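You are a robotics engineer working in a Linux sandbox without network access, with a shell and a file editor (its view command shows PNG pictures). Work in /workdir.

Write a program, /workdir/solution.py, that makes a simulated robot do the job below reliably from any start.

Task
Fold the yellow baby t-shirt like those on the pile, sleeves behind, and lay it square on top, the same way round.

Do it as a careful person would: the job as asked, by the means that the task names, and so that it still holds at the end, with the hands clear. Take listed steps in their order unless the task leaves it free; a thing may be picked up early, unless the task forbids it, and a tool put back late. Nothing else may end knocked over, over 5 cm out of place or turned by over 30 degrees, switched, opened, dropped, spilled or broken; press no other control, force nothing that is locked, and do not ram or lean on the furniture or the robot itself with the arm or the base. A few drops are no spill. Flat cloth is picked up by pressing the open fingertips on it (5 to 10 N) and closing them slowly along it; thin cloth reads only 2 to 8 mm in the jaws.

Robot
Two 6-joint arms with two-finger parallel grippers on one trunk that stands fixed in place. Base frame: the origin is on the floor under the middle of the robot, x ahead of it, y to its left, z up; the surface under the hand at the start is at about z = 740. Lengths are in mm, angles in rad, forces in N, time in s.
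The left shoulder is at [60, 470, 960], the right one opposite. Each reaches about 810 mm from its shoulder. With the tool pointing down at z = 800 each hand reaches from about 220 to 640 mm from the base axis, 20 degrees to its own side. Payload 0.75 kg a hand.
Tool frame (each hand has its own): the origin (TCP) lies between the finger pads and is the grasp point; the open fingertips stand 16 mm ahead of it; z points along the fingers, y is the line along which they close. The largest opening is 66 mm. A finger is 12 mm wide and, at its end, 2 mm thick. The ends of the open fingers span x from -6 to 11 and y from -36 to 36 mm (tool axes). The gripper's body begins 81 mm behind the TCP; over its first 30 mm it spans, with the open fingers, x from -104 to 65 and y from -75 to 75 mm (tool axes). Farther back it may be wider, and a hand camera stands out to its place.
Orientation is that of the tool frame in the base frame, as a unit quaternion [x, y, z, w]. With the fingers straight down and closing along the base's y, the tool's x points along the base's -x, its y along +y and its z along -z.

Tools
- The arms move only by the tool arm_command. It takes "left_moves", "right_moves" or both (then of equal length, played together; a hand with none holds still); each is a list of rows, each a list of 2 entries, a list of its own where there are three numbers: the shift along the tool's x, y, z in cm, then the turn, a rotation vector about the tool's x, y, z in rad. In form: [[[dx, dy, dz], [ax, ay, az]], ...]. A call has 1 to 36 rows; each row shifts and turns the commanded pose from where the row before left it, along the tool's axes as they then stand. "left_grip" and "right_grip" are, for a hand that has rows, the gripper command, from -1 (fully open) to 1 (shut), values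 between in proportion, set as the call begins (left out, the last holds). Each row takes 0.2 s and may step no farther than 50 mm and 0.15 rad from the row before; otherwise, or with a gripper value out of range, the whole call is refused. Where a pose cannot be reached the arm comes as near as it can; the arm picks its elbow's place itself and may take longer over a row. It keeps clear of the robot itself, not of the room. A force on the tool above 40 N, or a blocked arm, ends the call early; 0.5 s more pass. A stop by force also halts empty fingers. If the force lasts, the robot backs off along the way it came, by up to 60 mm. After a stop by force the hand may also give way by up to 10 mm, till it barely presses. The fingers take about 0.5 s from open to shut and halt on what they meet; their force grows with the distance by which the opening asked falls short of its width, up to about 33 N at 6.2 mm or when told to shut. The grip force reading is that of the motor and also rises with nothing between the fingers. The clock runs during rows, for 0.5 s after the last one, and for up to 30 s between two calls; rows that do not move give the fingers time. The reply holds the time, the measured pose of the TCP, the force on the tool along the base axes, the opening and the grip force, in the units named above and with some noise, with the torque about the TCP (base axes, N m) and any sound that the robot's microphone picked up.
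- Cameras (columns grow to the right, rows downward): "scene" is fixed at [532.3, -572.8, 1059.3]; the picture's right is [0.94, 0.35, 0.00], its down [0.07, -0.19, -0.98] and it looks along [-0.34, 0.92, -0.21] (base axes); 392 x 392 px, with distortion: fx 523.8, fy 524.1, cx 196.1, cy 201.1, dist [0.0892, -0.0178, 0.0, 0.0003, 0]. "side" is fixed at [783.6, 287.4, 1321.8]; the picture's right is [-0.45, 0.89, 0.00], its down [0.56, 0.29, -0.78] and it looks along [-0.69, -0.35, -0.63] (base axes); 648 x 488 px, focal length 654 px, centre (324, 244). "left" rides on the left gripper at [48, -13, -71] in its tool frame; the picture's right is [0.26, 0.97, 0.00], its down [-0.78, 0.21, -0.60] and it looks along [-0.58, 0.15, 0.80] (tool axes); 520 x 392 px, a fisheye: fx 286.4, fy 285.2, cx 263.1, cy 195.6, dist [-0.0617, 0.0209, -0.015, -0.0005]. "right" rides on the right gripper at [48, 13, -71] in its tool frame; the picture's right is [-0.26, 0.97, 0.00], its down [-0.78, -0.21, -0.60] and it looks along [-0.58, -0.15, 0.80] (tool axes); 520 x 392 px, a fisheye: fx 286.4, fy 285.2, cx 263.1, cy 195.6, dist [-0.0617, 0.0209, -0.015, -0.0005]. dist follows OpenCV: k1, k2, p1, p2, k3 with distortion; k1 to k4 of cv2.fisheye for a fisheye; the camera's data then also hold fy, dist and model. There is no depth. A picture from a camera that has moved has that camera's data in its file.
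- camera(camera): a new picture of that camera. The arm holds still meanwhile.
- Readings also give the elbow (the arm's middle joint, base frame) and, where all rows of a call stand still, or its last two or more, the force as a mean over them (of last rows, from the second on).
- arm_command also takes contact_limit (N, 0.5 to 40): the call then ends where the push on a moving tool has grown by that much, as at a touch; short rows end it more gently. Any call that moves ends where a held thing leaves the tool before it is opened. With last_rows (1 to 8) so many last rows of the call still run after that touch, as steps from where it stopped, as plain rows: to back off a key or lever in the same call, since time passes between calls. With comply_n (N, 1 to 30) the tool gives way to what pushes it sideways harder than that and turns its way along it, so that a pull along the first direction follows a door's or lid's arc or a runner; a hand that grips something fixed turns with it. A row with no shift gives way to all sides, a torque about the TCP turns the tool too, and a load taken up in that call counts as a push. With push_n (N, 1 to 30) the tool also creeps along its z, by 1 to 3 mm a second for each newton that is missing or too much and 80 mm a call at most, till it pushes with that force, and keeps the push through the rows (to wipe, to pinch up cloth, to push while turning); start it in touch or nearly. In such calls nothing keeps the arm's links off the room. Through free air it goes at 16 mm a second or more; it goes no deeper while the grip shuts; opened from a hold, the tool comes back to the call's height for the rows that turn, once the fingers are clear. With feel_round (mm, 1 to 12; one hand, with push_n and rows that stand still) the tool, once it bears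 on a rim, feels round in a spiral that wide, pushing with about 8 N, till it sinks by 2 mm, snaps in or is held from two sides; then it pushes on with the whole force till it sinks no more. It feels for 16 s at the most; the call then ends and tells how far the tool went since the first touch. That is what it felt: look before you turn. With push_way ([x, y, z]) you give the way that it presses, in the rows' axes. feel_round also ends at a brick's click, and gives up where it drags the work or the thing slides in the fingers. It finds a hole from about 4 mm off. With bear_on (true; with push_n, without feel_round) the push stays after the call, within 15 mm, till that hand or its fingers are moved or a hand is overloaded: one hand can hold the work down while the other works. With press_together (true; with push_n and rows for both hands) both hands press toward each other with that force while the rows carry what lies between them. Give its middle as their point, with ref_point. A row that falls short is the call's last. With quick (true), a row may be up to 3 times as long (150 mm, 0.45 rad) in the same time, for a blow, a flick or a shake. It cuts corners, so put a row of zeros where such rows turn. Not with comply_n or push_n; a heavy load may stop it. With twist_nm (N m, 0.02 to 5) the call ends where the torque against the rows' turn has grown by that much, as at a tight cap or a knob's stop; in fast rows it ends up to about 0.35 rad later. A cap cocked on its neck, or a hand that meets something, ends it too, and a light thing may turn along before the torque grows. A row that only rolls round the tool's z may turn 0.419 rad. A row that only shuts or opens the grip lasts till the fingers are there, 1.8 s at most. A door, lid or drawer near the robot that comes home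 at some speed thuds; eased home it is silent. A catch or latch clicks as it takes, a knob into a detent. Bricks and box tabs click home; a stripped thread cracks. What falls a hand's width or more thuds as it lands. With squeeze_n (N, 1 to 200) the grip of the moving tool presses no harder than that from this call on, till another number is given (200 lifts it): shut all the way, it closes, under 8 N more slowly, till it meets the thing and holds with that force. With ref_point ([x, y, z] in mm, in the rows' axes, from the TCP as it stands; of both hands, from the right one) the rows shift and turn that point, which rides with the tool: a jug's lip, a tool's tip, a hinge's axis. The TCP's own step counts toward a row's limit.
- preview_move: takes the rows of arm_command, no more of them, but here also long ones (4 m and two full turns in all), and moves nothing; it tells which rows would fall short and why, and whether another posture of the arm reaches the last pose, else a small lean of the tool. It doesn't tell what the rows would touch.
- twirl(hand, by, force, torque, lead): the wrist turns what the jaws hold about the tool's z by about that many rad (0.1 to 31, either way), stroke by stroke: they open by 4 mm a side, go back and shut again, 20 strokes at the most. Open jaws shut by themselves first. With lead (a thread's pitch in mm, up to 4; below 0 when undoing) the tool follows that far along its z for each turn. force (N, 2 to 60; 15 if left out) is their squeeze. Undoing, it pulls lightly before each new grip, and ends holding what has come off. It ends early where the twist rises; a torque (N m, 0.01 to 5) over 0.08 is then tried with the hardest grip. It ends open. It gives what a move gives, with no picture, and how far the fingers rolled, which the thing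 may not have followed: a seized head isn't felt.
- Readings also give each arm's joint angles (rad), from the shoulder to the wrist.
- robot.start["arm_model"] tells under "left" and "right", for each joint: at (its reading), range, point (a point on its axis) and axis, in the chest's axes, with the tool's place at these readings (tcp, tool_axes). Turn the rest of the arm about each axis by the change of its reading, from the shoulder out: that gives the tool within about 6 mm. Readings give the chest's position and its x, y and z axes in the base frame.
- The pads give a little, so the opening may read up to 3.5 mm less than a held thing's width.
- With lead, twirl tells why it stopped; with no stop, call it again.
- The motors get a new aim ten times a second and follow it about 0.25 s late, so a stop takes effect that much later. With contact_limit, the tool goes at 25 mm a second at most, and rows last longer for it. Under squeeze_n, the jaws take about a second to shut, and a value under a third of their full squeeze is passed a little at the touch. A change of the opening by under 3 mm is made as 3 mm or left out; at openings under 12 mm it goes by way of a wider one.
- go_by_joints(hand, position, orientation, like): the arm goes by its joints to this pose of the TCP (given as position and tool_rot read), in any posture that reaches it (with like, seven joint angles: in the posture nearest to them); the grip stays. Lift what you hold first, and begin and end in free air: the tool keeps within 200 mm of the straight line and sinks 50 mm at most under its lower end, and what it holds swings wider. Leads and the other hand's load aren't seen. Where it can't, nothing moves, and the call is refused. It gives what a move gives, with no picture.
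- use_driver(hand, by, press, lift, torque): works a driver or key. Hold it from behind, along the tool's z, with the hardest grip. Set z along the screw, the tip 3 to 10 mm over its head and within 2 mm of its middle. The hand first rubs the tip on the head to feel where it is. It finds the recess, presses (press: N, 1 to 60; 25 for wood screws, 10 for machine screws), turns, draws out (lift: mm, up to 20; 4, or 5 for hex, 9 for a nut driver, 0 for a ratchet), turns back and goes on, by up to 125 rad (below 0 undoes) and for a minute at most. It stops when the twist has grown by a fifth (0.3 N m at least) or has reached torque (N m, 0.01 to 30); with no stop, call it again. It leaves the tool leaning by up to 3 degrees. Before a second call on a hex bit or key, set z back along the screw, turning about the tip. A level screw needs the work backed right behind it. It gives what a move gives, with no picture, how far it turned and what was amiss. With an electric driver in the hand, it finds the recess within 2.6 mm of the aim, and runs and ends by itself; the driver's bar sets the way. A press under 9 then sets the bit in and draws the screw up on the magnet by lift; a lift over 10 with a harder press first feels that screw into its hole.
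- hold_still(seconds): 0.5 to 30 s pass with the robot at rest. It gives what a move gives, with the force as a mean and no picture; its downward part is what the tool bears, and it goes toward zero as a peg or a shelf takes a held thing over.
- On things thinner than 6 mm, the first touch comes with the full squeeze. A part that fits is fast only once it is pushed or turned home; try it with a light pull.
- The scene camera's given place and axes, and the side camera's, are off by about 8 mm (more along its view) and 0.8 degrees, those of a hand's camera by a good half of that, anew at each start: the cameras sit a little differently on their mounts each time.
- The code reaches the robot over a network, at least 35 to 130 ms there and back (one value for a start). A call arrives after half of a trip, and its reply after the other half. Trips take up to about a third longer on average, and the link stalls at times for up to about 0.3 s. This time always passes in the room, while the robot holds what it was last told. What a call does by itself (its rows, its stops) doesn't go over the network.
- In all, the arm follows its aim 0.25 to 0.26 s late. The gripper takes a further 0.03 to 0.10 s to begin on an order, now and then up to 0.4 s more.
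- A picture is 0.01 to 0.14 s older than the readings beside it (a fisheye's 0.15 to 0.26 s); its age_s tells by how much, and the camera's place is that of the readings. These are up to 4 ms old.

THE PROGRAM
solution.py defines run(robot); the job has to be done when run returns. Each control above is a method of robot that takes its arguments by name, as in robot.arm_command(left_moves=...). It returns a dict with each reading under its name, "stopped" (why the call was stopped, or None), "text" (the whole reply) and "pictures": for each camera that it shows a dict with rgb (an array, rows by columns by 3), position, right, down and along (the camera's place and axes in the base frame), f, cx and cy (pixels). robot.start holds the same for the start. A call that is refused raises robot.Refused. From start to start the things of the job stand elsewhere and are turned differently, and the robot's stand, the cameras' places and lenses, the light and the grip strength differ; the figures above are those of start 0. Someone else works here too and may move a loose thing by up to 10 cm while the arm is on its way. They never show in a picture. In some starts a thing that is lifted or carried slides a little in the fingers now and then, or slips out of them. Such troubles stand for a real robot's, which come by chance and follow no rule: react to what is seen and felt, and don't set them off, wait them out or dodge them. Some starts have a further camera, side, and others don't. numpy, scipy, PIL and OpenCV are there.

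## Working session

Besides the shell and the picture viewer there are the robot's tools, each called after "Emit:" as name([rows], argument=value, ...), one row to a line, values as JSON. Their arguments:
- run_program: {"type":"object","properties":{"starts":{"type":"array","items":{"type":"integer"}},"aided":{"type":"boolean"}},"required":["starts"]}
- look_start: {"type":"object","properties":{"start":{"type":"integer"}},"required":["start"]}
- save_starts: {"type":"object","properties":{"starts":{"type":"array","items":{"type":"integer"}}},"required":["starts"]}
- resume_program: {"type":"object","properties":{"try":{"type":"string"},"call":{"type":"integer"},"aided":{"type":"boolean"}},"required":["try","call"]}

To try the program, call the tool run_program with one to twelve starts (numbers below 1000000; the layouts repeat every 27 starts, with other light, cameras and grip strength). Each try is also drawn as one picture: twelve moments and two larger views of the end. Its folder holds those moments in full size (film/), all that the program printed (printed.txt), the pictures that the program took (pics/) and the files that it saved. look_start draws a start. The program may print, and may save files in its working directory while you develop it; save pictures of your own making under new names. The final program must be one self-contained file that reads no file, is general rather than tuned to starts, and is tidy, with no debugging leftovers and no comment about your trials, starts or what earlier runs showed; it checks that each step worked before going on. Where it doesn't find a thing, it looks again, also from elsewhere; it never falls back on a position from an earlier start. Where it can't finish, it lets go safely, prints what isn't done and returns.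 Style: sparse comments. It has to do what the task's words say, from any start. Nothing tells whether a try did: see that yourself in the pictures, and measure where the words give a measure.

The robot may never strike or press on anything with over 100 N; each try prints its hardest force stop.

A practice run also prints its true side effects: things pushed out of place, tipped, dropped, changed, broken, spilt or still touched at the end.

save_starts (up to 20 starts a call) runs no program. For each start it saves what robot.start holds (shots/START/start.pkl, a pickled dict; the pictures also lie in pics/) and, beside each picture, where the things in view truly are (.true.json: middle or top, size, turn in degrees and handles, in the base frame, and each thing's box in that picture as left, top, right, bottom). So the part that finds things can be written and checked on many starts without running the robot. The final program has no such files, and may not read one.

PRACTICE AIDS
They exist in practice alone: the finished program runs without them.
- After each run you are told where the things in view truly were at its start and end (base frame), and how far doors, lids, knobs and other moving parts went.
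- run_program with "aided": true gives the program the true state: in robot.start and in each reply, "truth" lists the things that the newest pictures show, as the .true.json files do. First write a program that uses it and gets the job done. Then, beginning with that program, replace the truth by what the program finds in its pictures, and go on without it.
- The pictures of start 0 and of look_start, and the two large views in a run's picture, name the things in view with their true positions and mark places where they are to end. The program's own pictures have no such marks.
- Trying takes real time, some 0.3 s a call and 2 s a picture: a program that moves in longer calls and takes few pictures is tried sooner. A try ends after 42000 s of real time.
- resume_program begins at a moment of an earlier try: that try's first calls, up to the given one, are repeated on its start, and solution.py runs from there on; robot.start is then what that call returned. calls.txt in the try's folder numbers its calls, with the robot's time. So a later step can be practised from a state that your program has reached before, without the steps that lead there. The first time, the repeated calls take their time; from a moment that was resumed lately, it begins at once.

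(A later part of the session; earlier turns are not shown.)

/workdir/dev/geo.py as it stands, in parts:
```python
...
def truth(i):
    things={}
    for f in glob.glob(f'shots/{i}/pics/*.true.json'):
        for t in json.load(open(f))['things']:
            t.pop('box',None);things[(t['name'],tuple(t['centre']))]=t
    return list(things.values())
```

```bash
cd /workdir; cat dev/geo.py dev/m.py dev/tv.py dev/mk.py; ls runs/010_start470 runs/010_start470/pics; cat runs/010_start470/printed.txt | head -80
```

```text
import numpy as np, cv2, json, pickle, glob
from scipy.spatial.transform import Rotation as Rot
def load(png):
    p=json.load(open(png[:-4]+'.json'))
    p={k:(np.array(v) if isinstance(v,list) else v) for k,v in p.items()}
    p['rgb']=cv2.imread(png)[:,:,::-1].copy();return p
def project(p,X):
    A=np.array([p['right'],p['down'],p['along']])
    c=(X-p['position'])@A.T
    x,y,z=c[...,0],c[...,1],c[...,2]
    f=p['f'];fy=p.get('fy',f)
    if p.get('model')=='fisheye':
        r=np.hypot(x,y)+1e-9;t=np.arctan2(r,z);k=p['dist'];t2=t*t
        td=t*(1+t2*(k[0]+t2*(k[1]+t2*(k[2]+t2*k[3]))))
        ok=t<1.12
        return np.stack([p['cx']+f*td*x/r,p['cy']+fy*td*y/r],-1),ok
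    ok=z>1
    x=x/z;y=y/z;r2=x*x+y*y
    if 'dist' in p:
        k=p['dist'];s=1+k[0]*r2+k[1]*r2*r2;ok=ok&(r2<1)
        x,y=x*s+2*k[2]*x*y+k[3]*(r2+2*x*x),y*s+k[2]*(r2+2*y*y)+2*k[3]*x*y
    return np.stack([p['cx']+f*x,p['cy']+fy*y],-1),ok
def top(p,z=742,xr=(100,800),yr=(-650,450),s=1.0):
    xs=np.arange(xr[1],xr[0],-s);ys=np.arange(yr[1],yr[0],-s)
    X=np.stack(list(np.meshgrid(xs,ys,indexing='ij'))+[np.full((len(xs),len(ys)),z)],-1)
    uv,ok=project(p,X);uv[~ok]=-10
    return cv2.remap(p['rgb'],uv[...,0].astype('f4'),uv[...,1].astype('f4'),cv2.INTER_LINEAR)
def grid(im,xr=(100,800),yr=(-650,450),s=1.0,step=50):
    im=im.copy()
    for x in range(int(np.ceil(xr[0]/step)*step),int(xr[1]),step):
        r=int((xr[1]-x)/s);im[r:r+1,::4]=(0,0,255);cv2.putText(im,str(x),(0,r),0,0.35,(255,0,0),1)
    for y in range(int(np.ceil(yr[0]/step)*step),int(yr[1]),step):
        c=int((yr[1]-y)/s);im[::4,c:c+1]=(0,0,255);cv2.putText(im,str(y),(c,10),0,0.35,(255,0,0),1)
    return im
def truth(i):
    things={}
    for f in glob.glob(f'shots/{i}/pics/*.true.json'):
        for t in json.load(open(f))['things']:
            t.pop('box',None);things[(t['name'],tuple(t['centre']))]=t
    return list(things.values())
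import cv2,numpy as np,sys,glob,os
out=sys.argv[1];cols=int(sys.argv[2]);W=int(sys.argv[3]);fs=sys.argv[4:]
ims=[]
H=None
for f in fs:
    im=cv2.imread(f)
    if H is None: H=int(W*im.shape[0]/im.shape[1])
    s=min(W/im.shape[1],H/im.shape[0]);im=cv2.resize(im,None,fx=s,fy=s,interpolation=cv2.INTER_AREA if s<1 else cv2.INTER_CUBIC)
    c=np.zeros((H,W,3),np.uint8);c[:im.shape[0],:im.shape[1]]=im[:H,:W]
    lab=os.path.basename(f)[:-4]
    if len(set(x.split('/')[1] if '/' in x else '' for x in fs))>1: lab=f.split('/')[1]+' '+lab
    cv2.putText(c,lab,(4,14),0,0.45,(0,0,255),1,cv2.LINE_AA);ims.append(c)
while len(ims)%cols: ims.append(np.zeros_like(ims[0]))
cv2.imwrite(out,np.vstack([np.hstack(ims[i:i+cols]) for i in range(0,len(ims),cols)]))
import sys;sys.path.insert(0,'dev')
from geo import *
out=sys.argv[1];x0,x1,y0,y1,sc,z=map(float,sys.argv[2:8]);cols=int(sys.argv[8]);ims=[]
for f in sys.argv[9:]:
    im=grid(top(load(f),z,(x0,x1),(y0,y1),sc),(x0,x1),(y0,y1),sc,50)
    cv2.putText(im,f.split('/')[1]+' '+f.split('/')[-1],(30,im.shape[0]-8),0,0.5,(255,0,0),1,cv2.LINE_AA);ims.append(im)
while len(ims)%cols: ims.append(ims[0]*0)
cv2.imwrite(out,np.vstack([np.hstack(ims[i:i+cols]) for i in range(0,len(ims),cols)])[:,:,::-1])
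import sys,json,glob
tab={}
for f in glob.glob('shots/*/pics/000_scene.json'):
    tab[tuple(json.load(open(f))['position'])]=int(f.split('/')[1])
s=open('dev/lib.py').read()+f'\nTAB={tab!r}\ndef sid(robot): return TAB.get(tuple(float(x) for x in robot.start["pictures"]["scene"]["position"]))\n'
for f in sys.argv[1:]: s+=open(f).read()
open('solution.py','w').write(s)
runs/010_start470:
calls.txt
film
film.png
pics
printed.txt
solution.py

runs/010_start470/pics:
000_left.json
000_left.png
000_right.json
000_right.png
000_scene.json
000_scene.png
000_side.json
000_side.png
008_right.json
008_right.png
009_left.json
009_left.png
013_left.json
013_left.png
014_right.json
014_right.png
019_left.json
019_left.png
020_right.json
020_right.png
021_side.json
021_side.png
028_left.json
028_left.png
029_right.json
029_right.png
033_left.json
033_left.png
034_right.json
034_right.png
039_left.json
039_left.png
040_right.json
040_right.png
041_side.json
041_side.png
049_left.json
049_left.png
050_right.json
050_right.png
052_side.json
052_side.png
053_scene.json
053_scene.png
054_left.json
054_left.png
055_right.json
055_right.png
057_side.json
057_side.png
058_left.json
058_left.png
059_right.json
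059_right.png
064_left.json
064_left.png
065_right.json
065_right.png
066_side.json
066_side.png
067_side.json
067_side.png
075_right.json
075_right.png
077_side.json
077_side.png
078_scene.json
078_scene.png
079_right.json
079_right.png
080_left.json
080_left.png
082_side.json
082_side.png
083_scene.json
083_scene.png
085_side.json
085_side.png
086_scene.json
086_scene.png
087_right.json
087_right.png
089_side.json
089_side.png
090_scene.json
090_scene.png
091_right.json
091_right.png
096_right.json
096_right.png
097_scene.json
097_scene.png
098_side.json
098_side.png
go    t=2.2 | l [255 -51 834] e[1 4 2] 0.6 F[-3  8 -1] op 33.1 | r [535 -64 830] e[-3 -2 -2] 1.2 F[-6 -6  1] op 33.1 
go    t=3.4 | l [257 -57 758] e[ 3 -2  6] 0.5 F[ 0 -1  2] op 33.1 | r [541 -58 758] e[3 4 6] 0.5 F[1 1 1] op 33.1 
fix   t=4.2 | l [257 -52 752] e[6 1 0] 0.6 F[ 2 -4  0] op 33.1 | r [537 -61 748] e[ 2  5 -4] 0.4 F[6 5 2] op 33.1 
push  t=6.3 | l [256 -55 742] e[  5  -2 -10] 1.3 F[0 0 9] op 33.1 | r [540 -59 748] e[ 5  7 -4] 0.9 F[-6 -5  8] op 32.8 
grip  t=11.9 | l [256 -56 741] e[  5  -2 -11] 1.6 F[0 4 9] op 4.3 | r [542 -58 748] e[ 6  9 -4] 1.0 F[-3 -2  7] op 4.0 
lift  t=14.3 | l [263  35 874] e[-1  0 -8] 1.1 F[ 3 -7 -1] op 4.3 | r [548  30 864] e[  0   2 -18] 1.9 F[ 6  8 -2] op 3.6 
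lay   t=17.5 | l [ 269 -113  744] e[ 5  7 -2] 0.9 F[-2  6  2] op 4.3 | r [ 552 -113  750] e[ 3 14  4] 1.3 F[5 5 3] op 3.6 
grip  t=19.5 | l [ 269 -115  745] e[ 4  5 -1] 0.8 F[-1  7  4] op 29.2 | r [ 553 -113  751] e[ 4 15  5] 1.5 F[1 0 0] op 29.5 
up    t=20.7 | l [ 263 -128  792] e[ -1   8 -20] 2.2 F[ 2 -6 -3] op 29.2 | r [ 549 -138  801] e[  1   5 -11] 0.8 F[ 6  5 -2] op 29.5 
go    t=23.7 | l [329 329 977] e[-1 -1 -3] 0.6 F[ 5 -1  1] op 65.9 | r [ 337 -324  979] e[ 7  6 -1] 0.7 F[3 2 0] op 65.5 
{'own_corners': [[243.0, 77.0, 747.0], [250.0, -106.0, 742.0], [491.0, -36.0, 741.0], [513.0, 151.0, 743.0]], 'neck': [579.0, -56.0, 742.0], 'top_z': 759.0}
go    t=26.8 | l [546  23 830] e[-4  8 -2] 1.1 F[-7  8  1] op 33.1 | r [273  14 831] e[ 6 -1 -1] 0.6 F[-2 -7  0] op 32.8 
go    t=28.0 | l [548  22 748] e[-3  7 -4] 0.9 F[-6  6  2] op 33.1 | r [277  22 755] e[10  6  3] 0.7 F[0 0 1] op 32.8 
fix   t=28.8 | l [551  14 748] e[-3  6 -4] 0.8 F[-5  5  2] op 33.1 | r [269  12 745] e[12  3 -7] 0.5 F[ 4  6 -1] op 32.8 
push  t=31.0 | l [557   9 746] e[ 3  1 -6] 0.6 F[-7  6  9] op 33.1 | r [269  15 744] e[12  6 -8] 1.1 F[ 1 -1  9] op 32.4 
grip  t=32.5 | l [557   9 744] e[ 3  1 -8] 0.5 F[-6  7  7] op 2.2 | r [268  16 744] e[11  7 -8] 1.3 F[ 0 -2  7] op 1.8 
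lift  t=34.9 | l [558 -70 862] e[  0   5 -20] 2.2 F[ 6 -9 -2] op 2.2 | r [277 -69 881] e[ 2  6 -1] 0.5 F[ 2  6 -1] op 1.8 
lay   t=38.1 | l [559  72 746] e[-4 -8  0] 0.3 F[ 6 -8  2] op 2.2 | r [284  80 750] e[5 0 4] 0.6 F[-4 -9  2] op 1.8 
grip  t=39.3 | l [561  78 745] e[-2 -2 -1] 0.5 F[ 5 -5  0] op 29.2 | r [285  82 750] e[6 1 4] 0.4 F[-2 -6  2] op 29.9 
up    t=40.5 | l [560  94 800] e[ -3  -1 -12] 1.2 F[ 6 -7 -2] op 29.2 | r [284  91 797] e[  5  -4 -15] 2.1 F[ 0 -1 -2] op 29.9 
go    t=43.3 | l [329 328 982] e[-1 -2  2] 0.4 F[ 3 -2  1] op 65.9 | r [ 333 -327  982] e[3 3 2] 0.3 F[3 2 0] op 65.9 
{'own_corners': [[258.0, 21.0, 742.0], [248.0, -90.0, 742.0], [490.0, -28.0, 741.0], [517.0, -8.0, 741.0]], 'neck': [579.0, -2.0, 742.0], 'top_z': 762.0}
go    t=45.7 | l [405  44 837] e[-3  7  1] 0.9 F[-5  4  2] op 36.0 | r [421 -75 839] e[ 2 -1  3] 0.6 F[-5 -4  0] op 35.6 
go    t=46.9 | l [410  37 761] e[2 0 5] 0.4 F[ 0 -1  2] op 36.0 | r [423 -69 764] e[4 5 8] 0.6 F[1 0 2] op 35.6 
fix   t=47.7 | l [408  37 760] e[2 0 4] 0.3 F[ 2 -1  1] op 36.0 | r [416 -75 755] e[ 2  4 -1] 0.5 F[ 5  3 -2] op 35.6 
push  t=49.9 | l [408  35 743] e[  3  -2 -13] 1.0 F[-3  4 10] op 36.0 | r [420 -71 749] e[ 6  8 -7] 1.4 F[-3 -3 10] op 35.6 
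grip  t=55.5 | l [409  34 743] e[  4  -3 -13] 1.1 F[-4  4  9] op 3.6 | r [420 -70 750] e[ 6  9 -6] 1.7 F[-2 -3 11] op 7.6 
lift  t=58.6 | l [541  51 912] e[-5  0 -5] 1.2 F[-7  6 -1] op 3.6 | r [556 -57 911] e[-2  4 -6] 0.7 F[-9 -5  0] op 7.2 
lay   t=62.3 | l [366  33 748] e[ 3  0 -4] 0.4 F[ 5 -4 -1] op 3.6 | r [384 -74 753] e[10  5  1] 0.9 F[4 4 2] op 7.2 
grip  t=64.4 | l [362  32 748] e[ 0 -1 -4] 0.6 F[ 1 -1  0] op 32.8 | r [384 -74 753] e[10  4  1] 1.1 F[1 1 0] op 33.1 
up    t=65.6 | l [349  32 812] e[  1   1 -10] 0.9 F[ 4 -5 -4] op 32.8 | r [365 -76 812] e[  6   4 -10] 0.3 F[ 4  4 -3] op 33.1 
go    t=67.8 | l [327 326 977] e[-3 -4 -3] 0.7 F[ 2 -2  0] op 65.5 | r [ 328 -325  974] e[-2  5 -6] 1.0 F[ 1  1 -2] op 65.9 
{'own_corners': [[492.0, 59.0, 744.0], [463.0, -53.0, 743.0], [482.0, -63.0, 741.0], [478.0, -6.0, 745.0]], 'neck': [531.0, 13.0, 742.0], 'top_z': 779.0}
go    t=70.4 | r [378  -4 841] e[-2 -2 -3] 0.6 F[-4 -5  0] op 40.0 
go    t=71.5 | r [384   5 770] e[4 7 6] 0.3 F[0 1 2] op 40.0 
fix   t=72.3 | r [376  -5 754] e[  1   4 -10] 1.1 F[4 7 0] op 40.0 
push  t=74.5 | r [380   0 748] e[  5   9 -16] 1.0 F[-1 -2  7] op 40.0 
grip  t=76.5 | r [381   0 748] e[  6   8 -16] 1.0 F[-3 -4  8] op 4.3 
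lift  t=80.2 | r [ 506 -136  960] e[  2   5 -12] 1.0 F[7 4 0] op 4.3 
carry t=82.9 | r [ 501 -375  969] e[ 1  5 -8] 1.4 F[7 1 0] op 4.3 
lay   t=86.1 | r [ 398 -362  848] e[ 2  6 -4] 1.1 F[ 5  1 -1] op 4.3 
lay   t=88.4 | r [ 338 -353  793] e[6 7 3] 1.2 F[ 1 -1  1] op 4.3 
grip  t=89.7 | r [ 336 -353  792] e[5 6 2] 1.2 F[1 0 1] op 39.2 
up    t=90.9 | r [ 326 -356  865] e[-1  4 -7] 1.1 F[ 1  0 -3] op 39.2 
go    t=93.7 | r [ 328 -364  945] e[-2  6 -5] 1.2 F[-3 -1 -2] op 65.9 
{'own_corners': [[457.0, -369.0, 782.0], [445.0, -404.0, 782.0], [431.0, -441.0, 781.0], [476.0, -278.0, 741.0]], 'neck': [477.0, -393.0, 793.0], 'top_z': 822.0}
```

```bash
cd /workdir; python3 dev/m.py /tmp/a.png 3 560 runs/010_start470/pics/{021,041,052,057,066,077,082,085,089,098}_side.png runs/010_start470/pics/096_right.png runs/010_start470/pics/040_right.png
```

```text
(no output)
```

View /tmp/a.png

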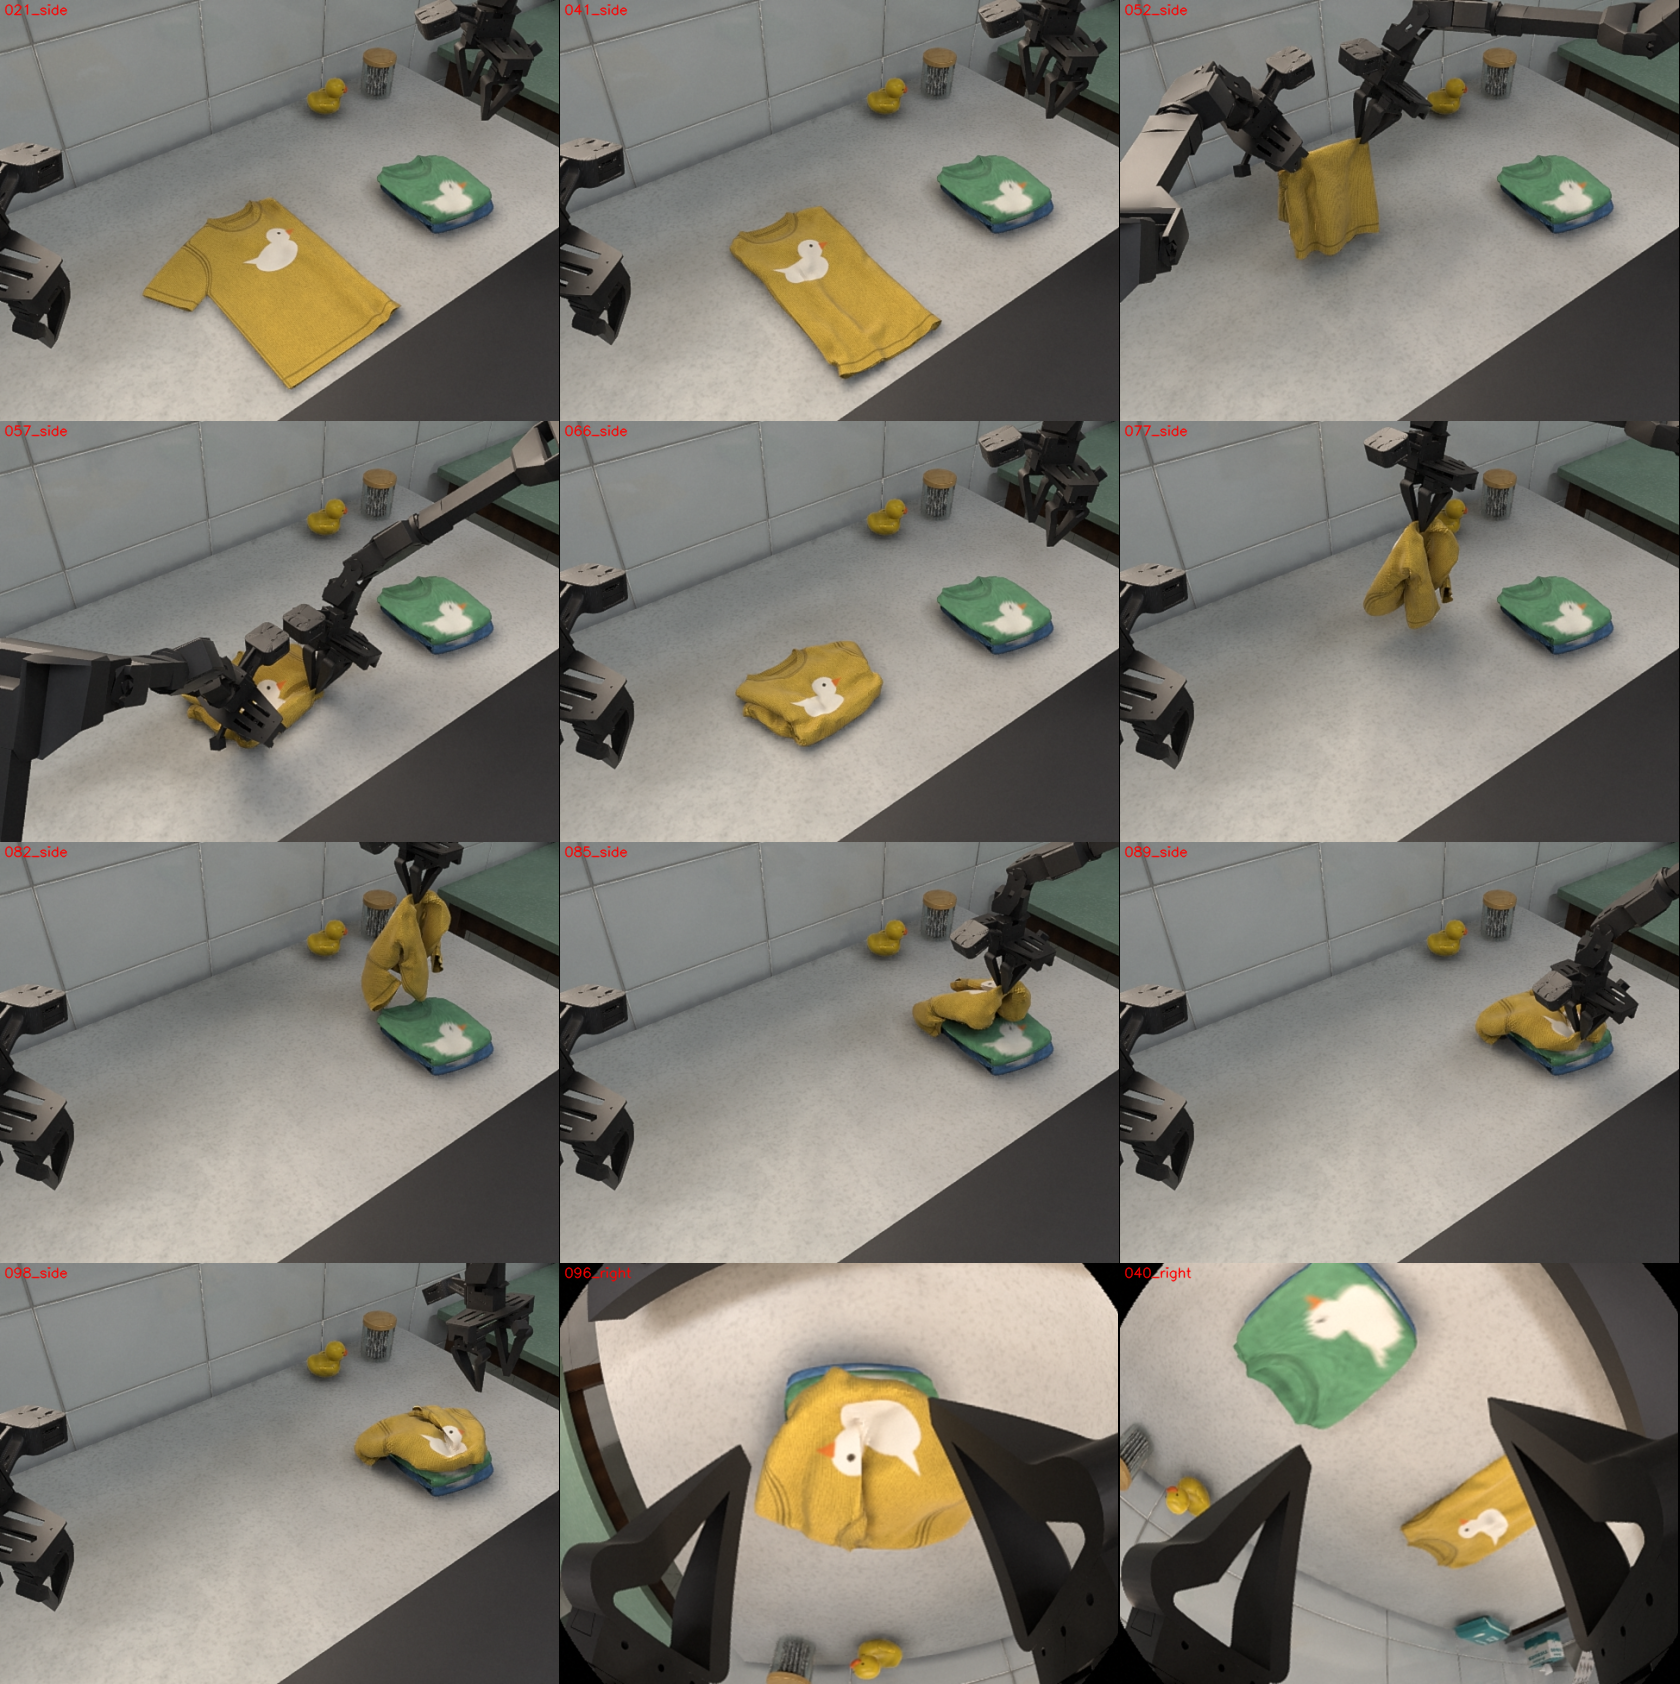

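```bash
cd /workdir; for s in 335 281 200; do ls runs/010_start$s/pics/*_side.png | tr '\n' ' '; echo; done; python3 dev/m.py /tmp/a.png 4 480 $(ls runs/010_start335/pics/*_side.png | tail -n +2 | grep -v -e 067 ) ; python3 dev/m.py /tmp/b.png 4 480 $(ls runs/010_start281/pics/*_side.png | tail -n +2 )
```

```text
runs/010_start335/pics/000_side.png runs/010_start335/pics/020_side.png runs/010_start335/pics/040_side.png runs/010_start335/pics/051_side.png runs/010_start335/pics/056_side.png runs/010_start335/pics/065_side.png runs/010_start335/pics/066_side.png runs/010_start335/pics/076_side.png runs/010_start335/pics/080_side.png runs/010_start335/pics/084_side.png runs/010_start335/pics/092_side.png 
runs/010_start281/pics/000_side.png runs/010_start281/pics/021_side.png runs/010_start281/pics/042_side.png runs/010_start281/pics/052_side.png runs/010_start281/pics/057_side.png runs/010_start281/pics/066_side.png runs/010_start281/pics/067_side.png runs/010_start281/pics/077_side.png runs/010_start281/pics/081_side.png runs/010_start281/pics/085_side.png runs/010_start281/pics/093_side.png 
runs/010_start200/pics/000_side.png runs/010_start200/pics/021_side.png runs/010_start200/pics/042_side.png runs/010_start200/pics/053_side.png runs/010_start200/pics/058_side.png runs/010_start200/pics/067_side.png runs/010_start200/pics/068_side.png runs/010_start200/pics/078_side.png runs/010_start200/pics/083_side.png runs/010_start200/pics/086_side.png runs/010_start200/pics/090_side.png runs/010_start200/pics/098_side.png 
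```

View /tmp/a.png

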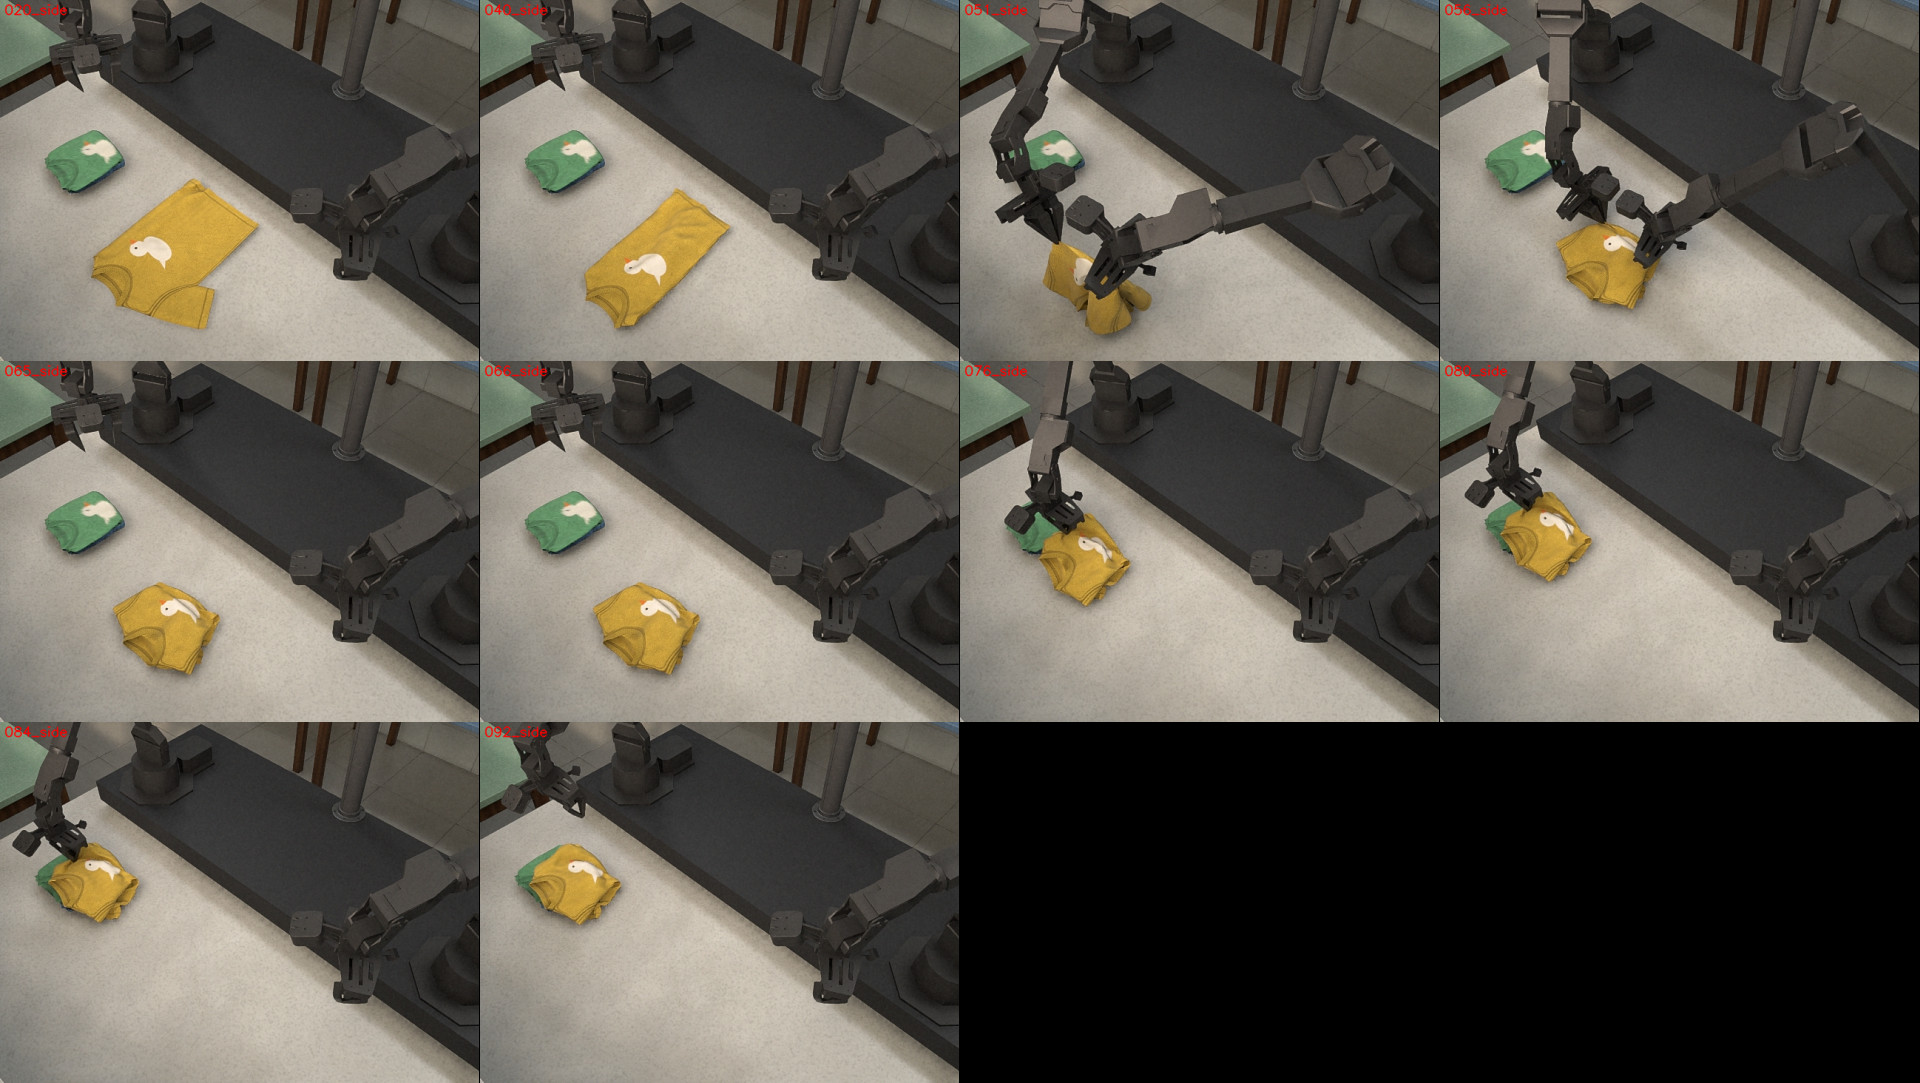

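View /tmp/b.png

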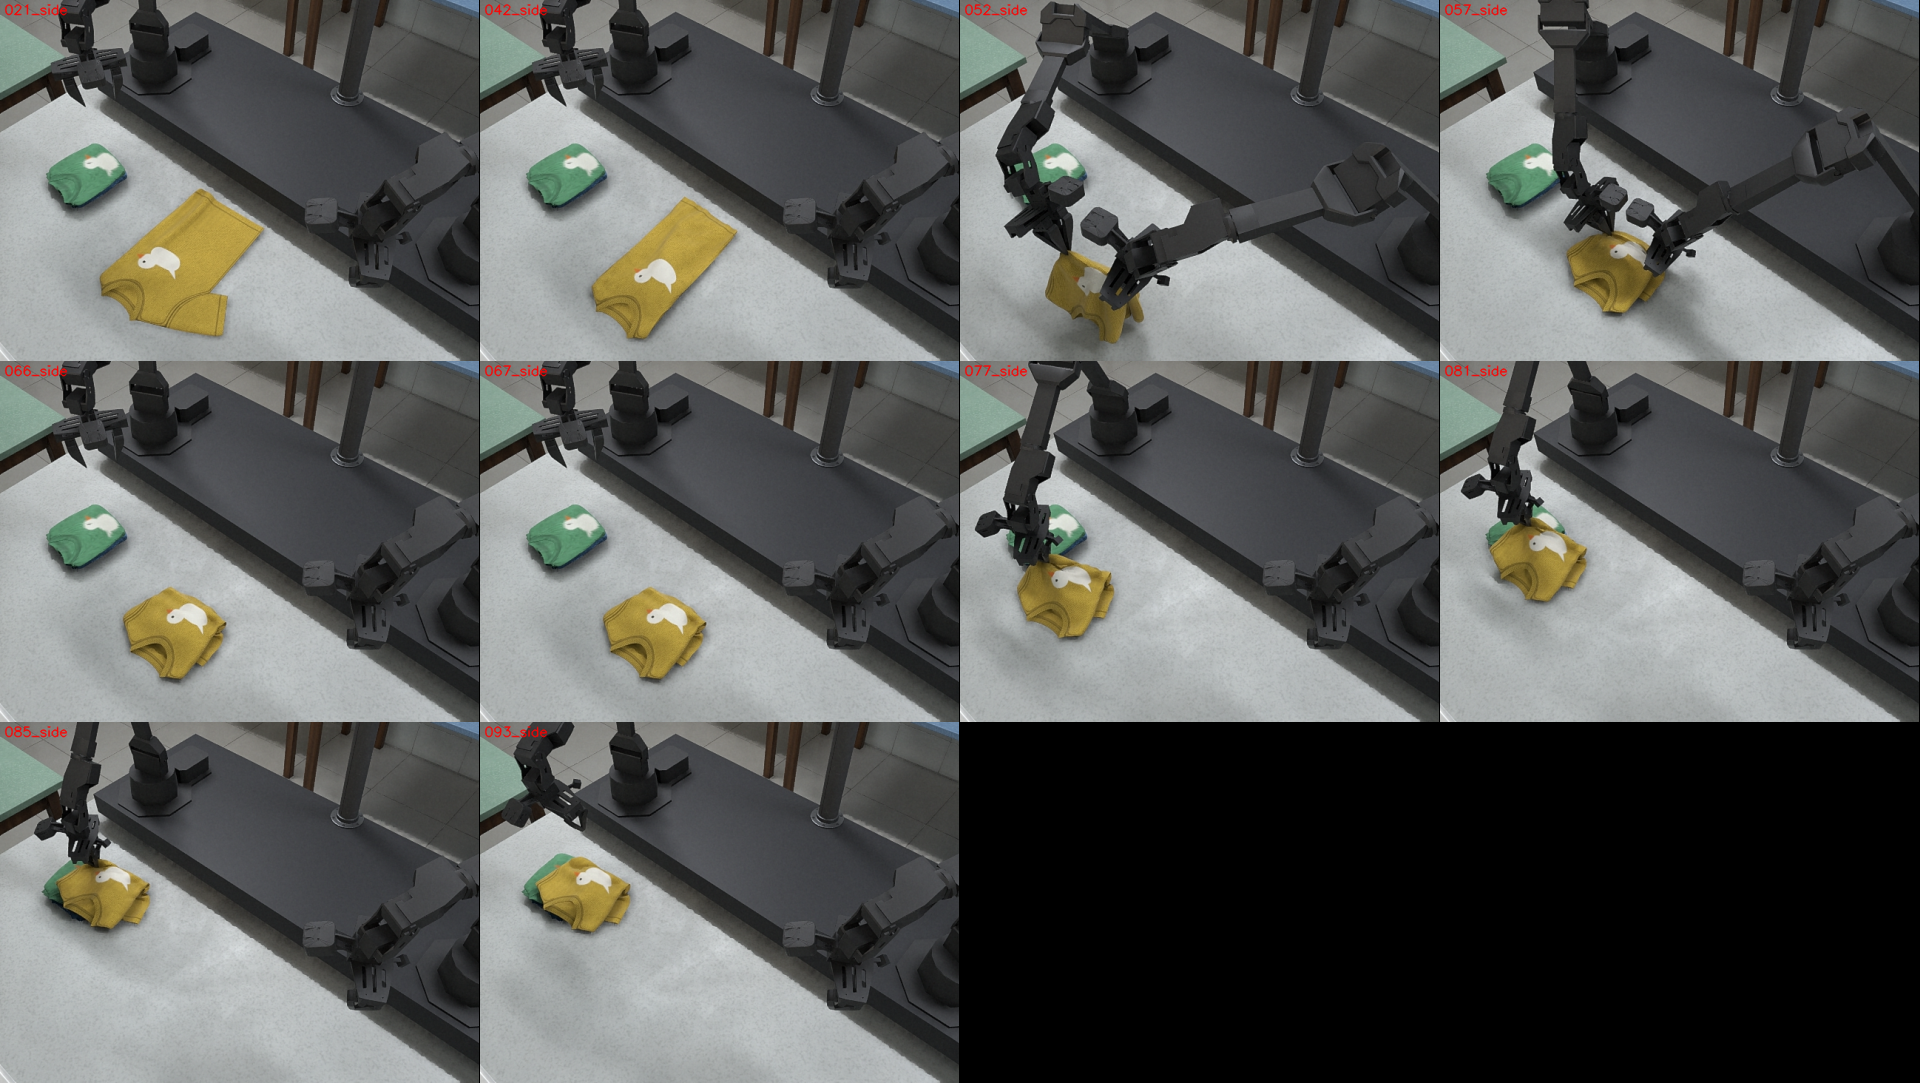

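```bash
cd /workdir; for s in 281 335 470 200; do echo $s; cut -c1-110 runs/010_start$s/calls.txt | sed -n '36,44p'; done; grep -A1 "t=4[0-9]" runs/010_start281/printed.txt | cut -c1-200 | head; python3 - <<'E'
import sys;sys.path.insert(0,'dev')
from geo import *
for i in range(27):
    T=truth(i)
    s=[t for t in T if t['name']=='baby t-shirt']
    p=[t for t in T if 'folded' in t['name']]
    if i==0: print(s,p)
    print(i,[(t['centre'],round(t['yaw']+90)) for t in p],[ (np.mean(t['own_corners'][:2],0).round().tolist(),t['neck']) for t in s])
E
```

```text
281
36 50.3 s arm_command
37 51.0 s arm_command
38 53.2 s arm_command
39 54.1 s arm_command
40 54.1 s camera
41 54.2 s camera
42 57.0 s arm_command
43 57.0 s camera
44 57.0 s camera
335
36 42.0 s arm_command
37 42.8 s arm_command
38 44.9 s arm_command
39 50.5 s arm_command
40 50.6 s camera
41 50.6 s camera
42 53.5 s arm_command
43 53.6 s camera
44 53.7 s camera
470
36 46.9 s arm_command
37 47.7 s arm_command
38 49.9 s arm_command
39 55.5 s arm_command
40 55.6 s camera
41 55.7 s camera
42 58.6 s arm_command
43 58.6 s camera
44 58.7 s camera
200
36 50.2 s arm_command
37 51.0 s arm_command
38 53.2 s arm_command
39 58.7 s arm_command
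40 58.8 s camera
41 58.9 s camera
42 61.8 s arm_command
43 61.8 s camera
44 61.9 s camera
lay   t=41.5 | l [544  79 747] e[ -2 -12   1] 1.0 F[ 6 -7  1] op 4.5 | r [269  69 746] e[ 6 -4  0] 0.7 F[-2 -9  3] op 1.3 
grip  t=42.5 | l [545  84 746] e[-1 -7  0] 0.2 F[ 0 -1  2] op 29.8 | r [268  71 745] e[ 6 -3 -1] 0.4 F[-3 -9  2] op 29.3 
up    t=43.7 | l [543 102 800] e[ -2  -4 -12] 1.0 F[ 6 -6 -2] op 29.4 | r [265  81 792] e[  3  -7 -20] 1.8 F[ 0 -1 -2] op 29.3 
go    t=46.4 | l [332 329 979] e[ 2 -1 -1] 0.5 F[ 4 -2  1] op 65.4 | r [ 330 -328  975] e[ 0  2 -5] 0.9 F[4 2 1] op 65.9 
{'own_corners': [[260.0, 0.0, 745.0], [250.0, -89.0, 742.0], [475.0, -30.0, 741.0], [516.0, 7.0, 741.0]], 'neck': [578.0, 9.0, 742.0], 'top_z': 769.0}
go    t=48.8 | l [403  40 837] e[-1  3  1] 0.7 F[-4  4  2] op 36.5 | r [422 -77 834] e[-1 -3 -2] 0.6 F[-5 -4  0] op 36.0 
go    t=50.3 | l [408  36 761] e[ 3 -1  5] 0.6 F[ 1 -1  2] op 36.5 | r [425 -73 759] e[2 0 3] 0.8 F[-1  1  2] op 36.0 
[{'name': 'baby t-shirt', 'centre': [462.0, 69.0, 742.0], 'corners': [[554.0, -138.0, 743.0], [544.0, 280.0, 743.0], [276.0, 199.0, 742.0], [283.0, -70.0, 744.0]], 'top_z': 749.0, 'own_corners': [[276.0, 199.0, 742.0], [283.0, -70.0, 744.0], [554.0, -138.0, 743.0], [544.0, 280.0, 743.0]], 'lies_open': 1.0, 'neck': [622.0, 73.0, 742.0]}] [{'name': 'folded baby t-shirt', 'centre': [339.0, -351.0, 770.0], 'size': [163.0, 178.0, 20.0], 'yaw': -54.0, 'tilt': 0, 'foot_top_z': [760.0, 780.0]}, {'name': 'folded baby t-shirt', 'centre': [340.0, -361.0, 750.0], 'size': [163.0, 178.0, 20.0], 'yaw': -57.0, 'tilt': 0, 'foot_top_z': [738.0, 762.0]}]
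0 [([339.0, -351.0, 770.0], 36), ([340.0, -361.0, 750.0], 33)] [([280.0, 64.0, 743.0], [622.0, 73.0, 742.0])]
1 [([438.0, -334.0, 770.0], -5), ([434.0, -347.0, 750.0], -7)] [([200.0, 6.0, 743.0], [539.0, 58.0, 742.0])]
2 [([337.0, -366.0, 770.0], 29), ([337.0, -372.0, 750.0], 26)] [([226.0, -40.0, 743.0], [569.0, -42.0, 742.0])]
3 [([326.0, -397.0, 770.0], 10), ([326.0, -401.0, 750.0], 7)] [([251.0, -45.0, 743.0], [593.0, -66.0, 742.0])]
4 [([477.0, -348.0, 770.0], 18), ([477.0, -351.0, 750.0], 15)] [([259.0, 42.0, 743.0], [601.0, 27.0, 742.0])]
5 [([443.0, -514.0, 770.0], 24), ([443.0, -517.0, 750.0], 22)] [([266.0, -52.0, 743.0], [609.0, -51.0, 742.0])]
6 [([422.0, -416.0, 770.0], -4), ([418.0, -429.0, 750.0], -7)] [([292.0, -68.0, 743.0], [630.0, -12.0, 742.0])]
7 [([324.0, -273.0, 770.0], -24), ([317.0, -283.0, 750.0], -27)] [([210.0, 68.0, 743.0], [552.0, 66.0, 742.0])]
8 [([449.0, -419.0, 770.0], -16), ([443.0, -434.0, 750.0], -18)] [([210.0, -8.0, 743.0], [552.0, 27.0, 742.0])]
9 [([401.0, -439.0, 770.0], -32), ([393.0, -444.0, 750.0], -35)] [([215.0, -40.0, 743.0], [551.0, 27.0, 742.0])]
10 [([438.0, -453.0, 770.0], 11), ([438.0, -456.0, 750.0], 9)] [([252.0, -144.0, 743.0], [590.0, -80.0, 742.0])]
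11 [([405.0, -369.0, 770.0], -7), ([401.0, -383.0, 750.0], -10)] [([232.0, 18.0, 743.0], [574.0, 10.0, 742.0])]
12 [([463.0, -338.0, 770.0], -2), ([460.0, -350.0, 750.0], -5)] [([272.0, 96.0, 743.0], [609.0, 36.0, 742.0])]
13 [([467.0, -398.0, 770.0], -10), ([462.0, -414.0, 750.0], -13)] [([264.0, -30.0, 743.0], [605.0, 7.0, 742.0])]
14 [([456.0, -505.0, 770.0], -29), ([449.0, -512.0, 750.0], -31)] [([204.0, -57.0, 743.0], [543.0, -107.0, 742.0])]
15 [([381.0, -260.0, 770.0], -19), ([375.0, -273.0, 750.0], -22)] [([262.0, 88.0, 743.0], [595.0, 4.0, 742.0])]
16 [([421.0, -414.0, 770.0], -21), ([415.0, -426.0, 750.0], -23)] [([244.0, -104.0, 743.0], [569.0, 7.0, 742.0])]
17 [([390.0, -401.0, 770.0], 39), ([391.0, -411.0, 750.0], 36)] [([214.0, -98.0, 743.0], [557.0, -89.0, 742.0])]
18 [([462.0, -306.0, 770.0], 24), ([463.0, -309.0, 750.0], 22)] [([232.0, -30.0, 743.0], [561.0, 65.0, 742.0])]
19 [([460.0, -364.0, 770.0], -19), ([454.0, -378.0, 750.0], -22)] [([316.0, -108.0, 743.0], [658.0, -83.0, 742.0])]
20 [([518.0, -491.0, 770.0], 3), ([516.0, -499.0, 750.0], 0)] [([283.0, -139.0, 743.0], [611.0, -39.0, 742.0])]
21 [([386.0, -266.0, 770.0], 41), ([387.0, -276.0, 750.0], 38)] [([286.0, 116.0, 743.0], [629.0, 130.0, 742.0])]
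22 [([322.0, -308.0, 770.0], 15), ([322.0, -312.0, 750.0], 12)] [([200.0, 103.0, 743.0], [540.0, 142.0, 742.0])]
23 [([417.0, -300.0, 770.0], 18), ([417.0, -303.0, 750.0], 16)] [([298.0, 116.0, 743.0], [640.0, 110.0, 742.0])]
24 [([344.0, -444.0, 770.0], -6), ([339.0, -458.0, 750.0], -9)] [([286.0, -139.0, 743.0], [594.0, 11.0, 742.0])]
25 [([324.0, -404.0, 770.0], -10), ([319.0, -420.0, 750.0], -12)] [([270.0, -90.0, 743.0], [608.0, -32.0, 742.0])]
26 [([470.0, -391.0, 770.0], 20), ([470.0, -394.0, 750.0], 18)] [([222.0, -52.0, 743.0], [564.0, -39.0, 742.0])]
```

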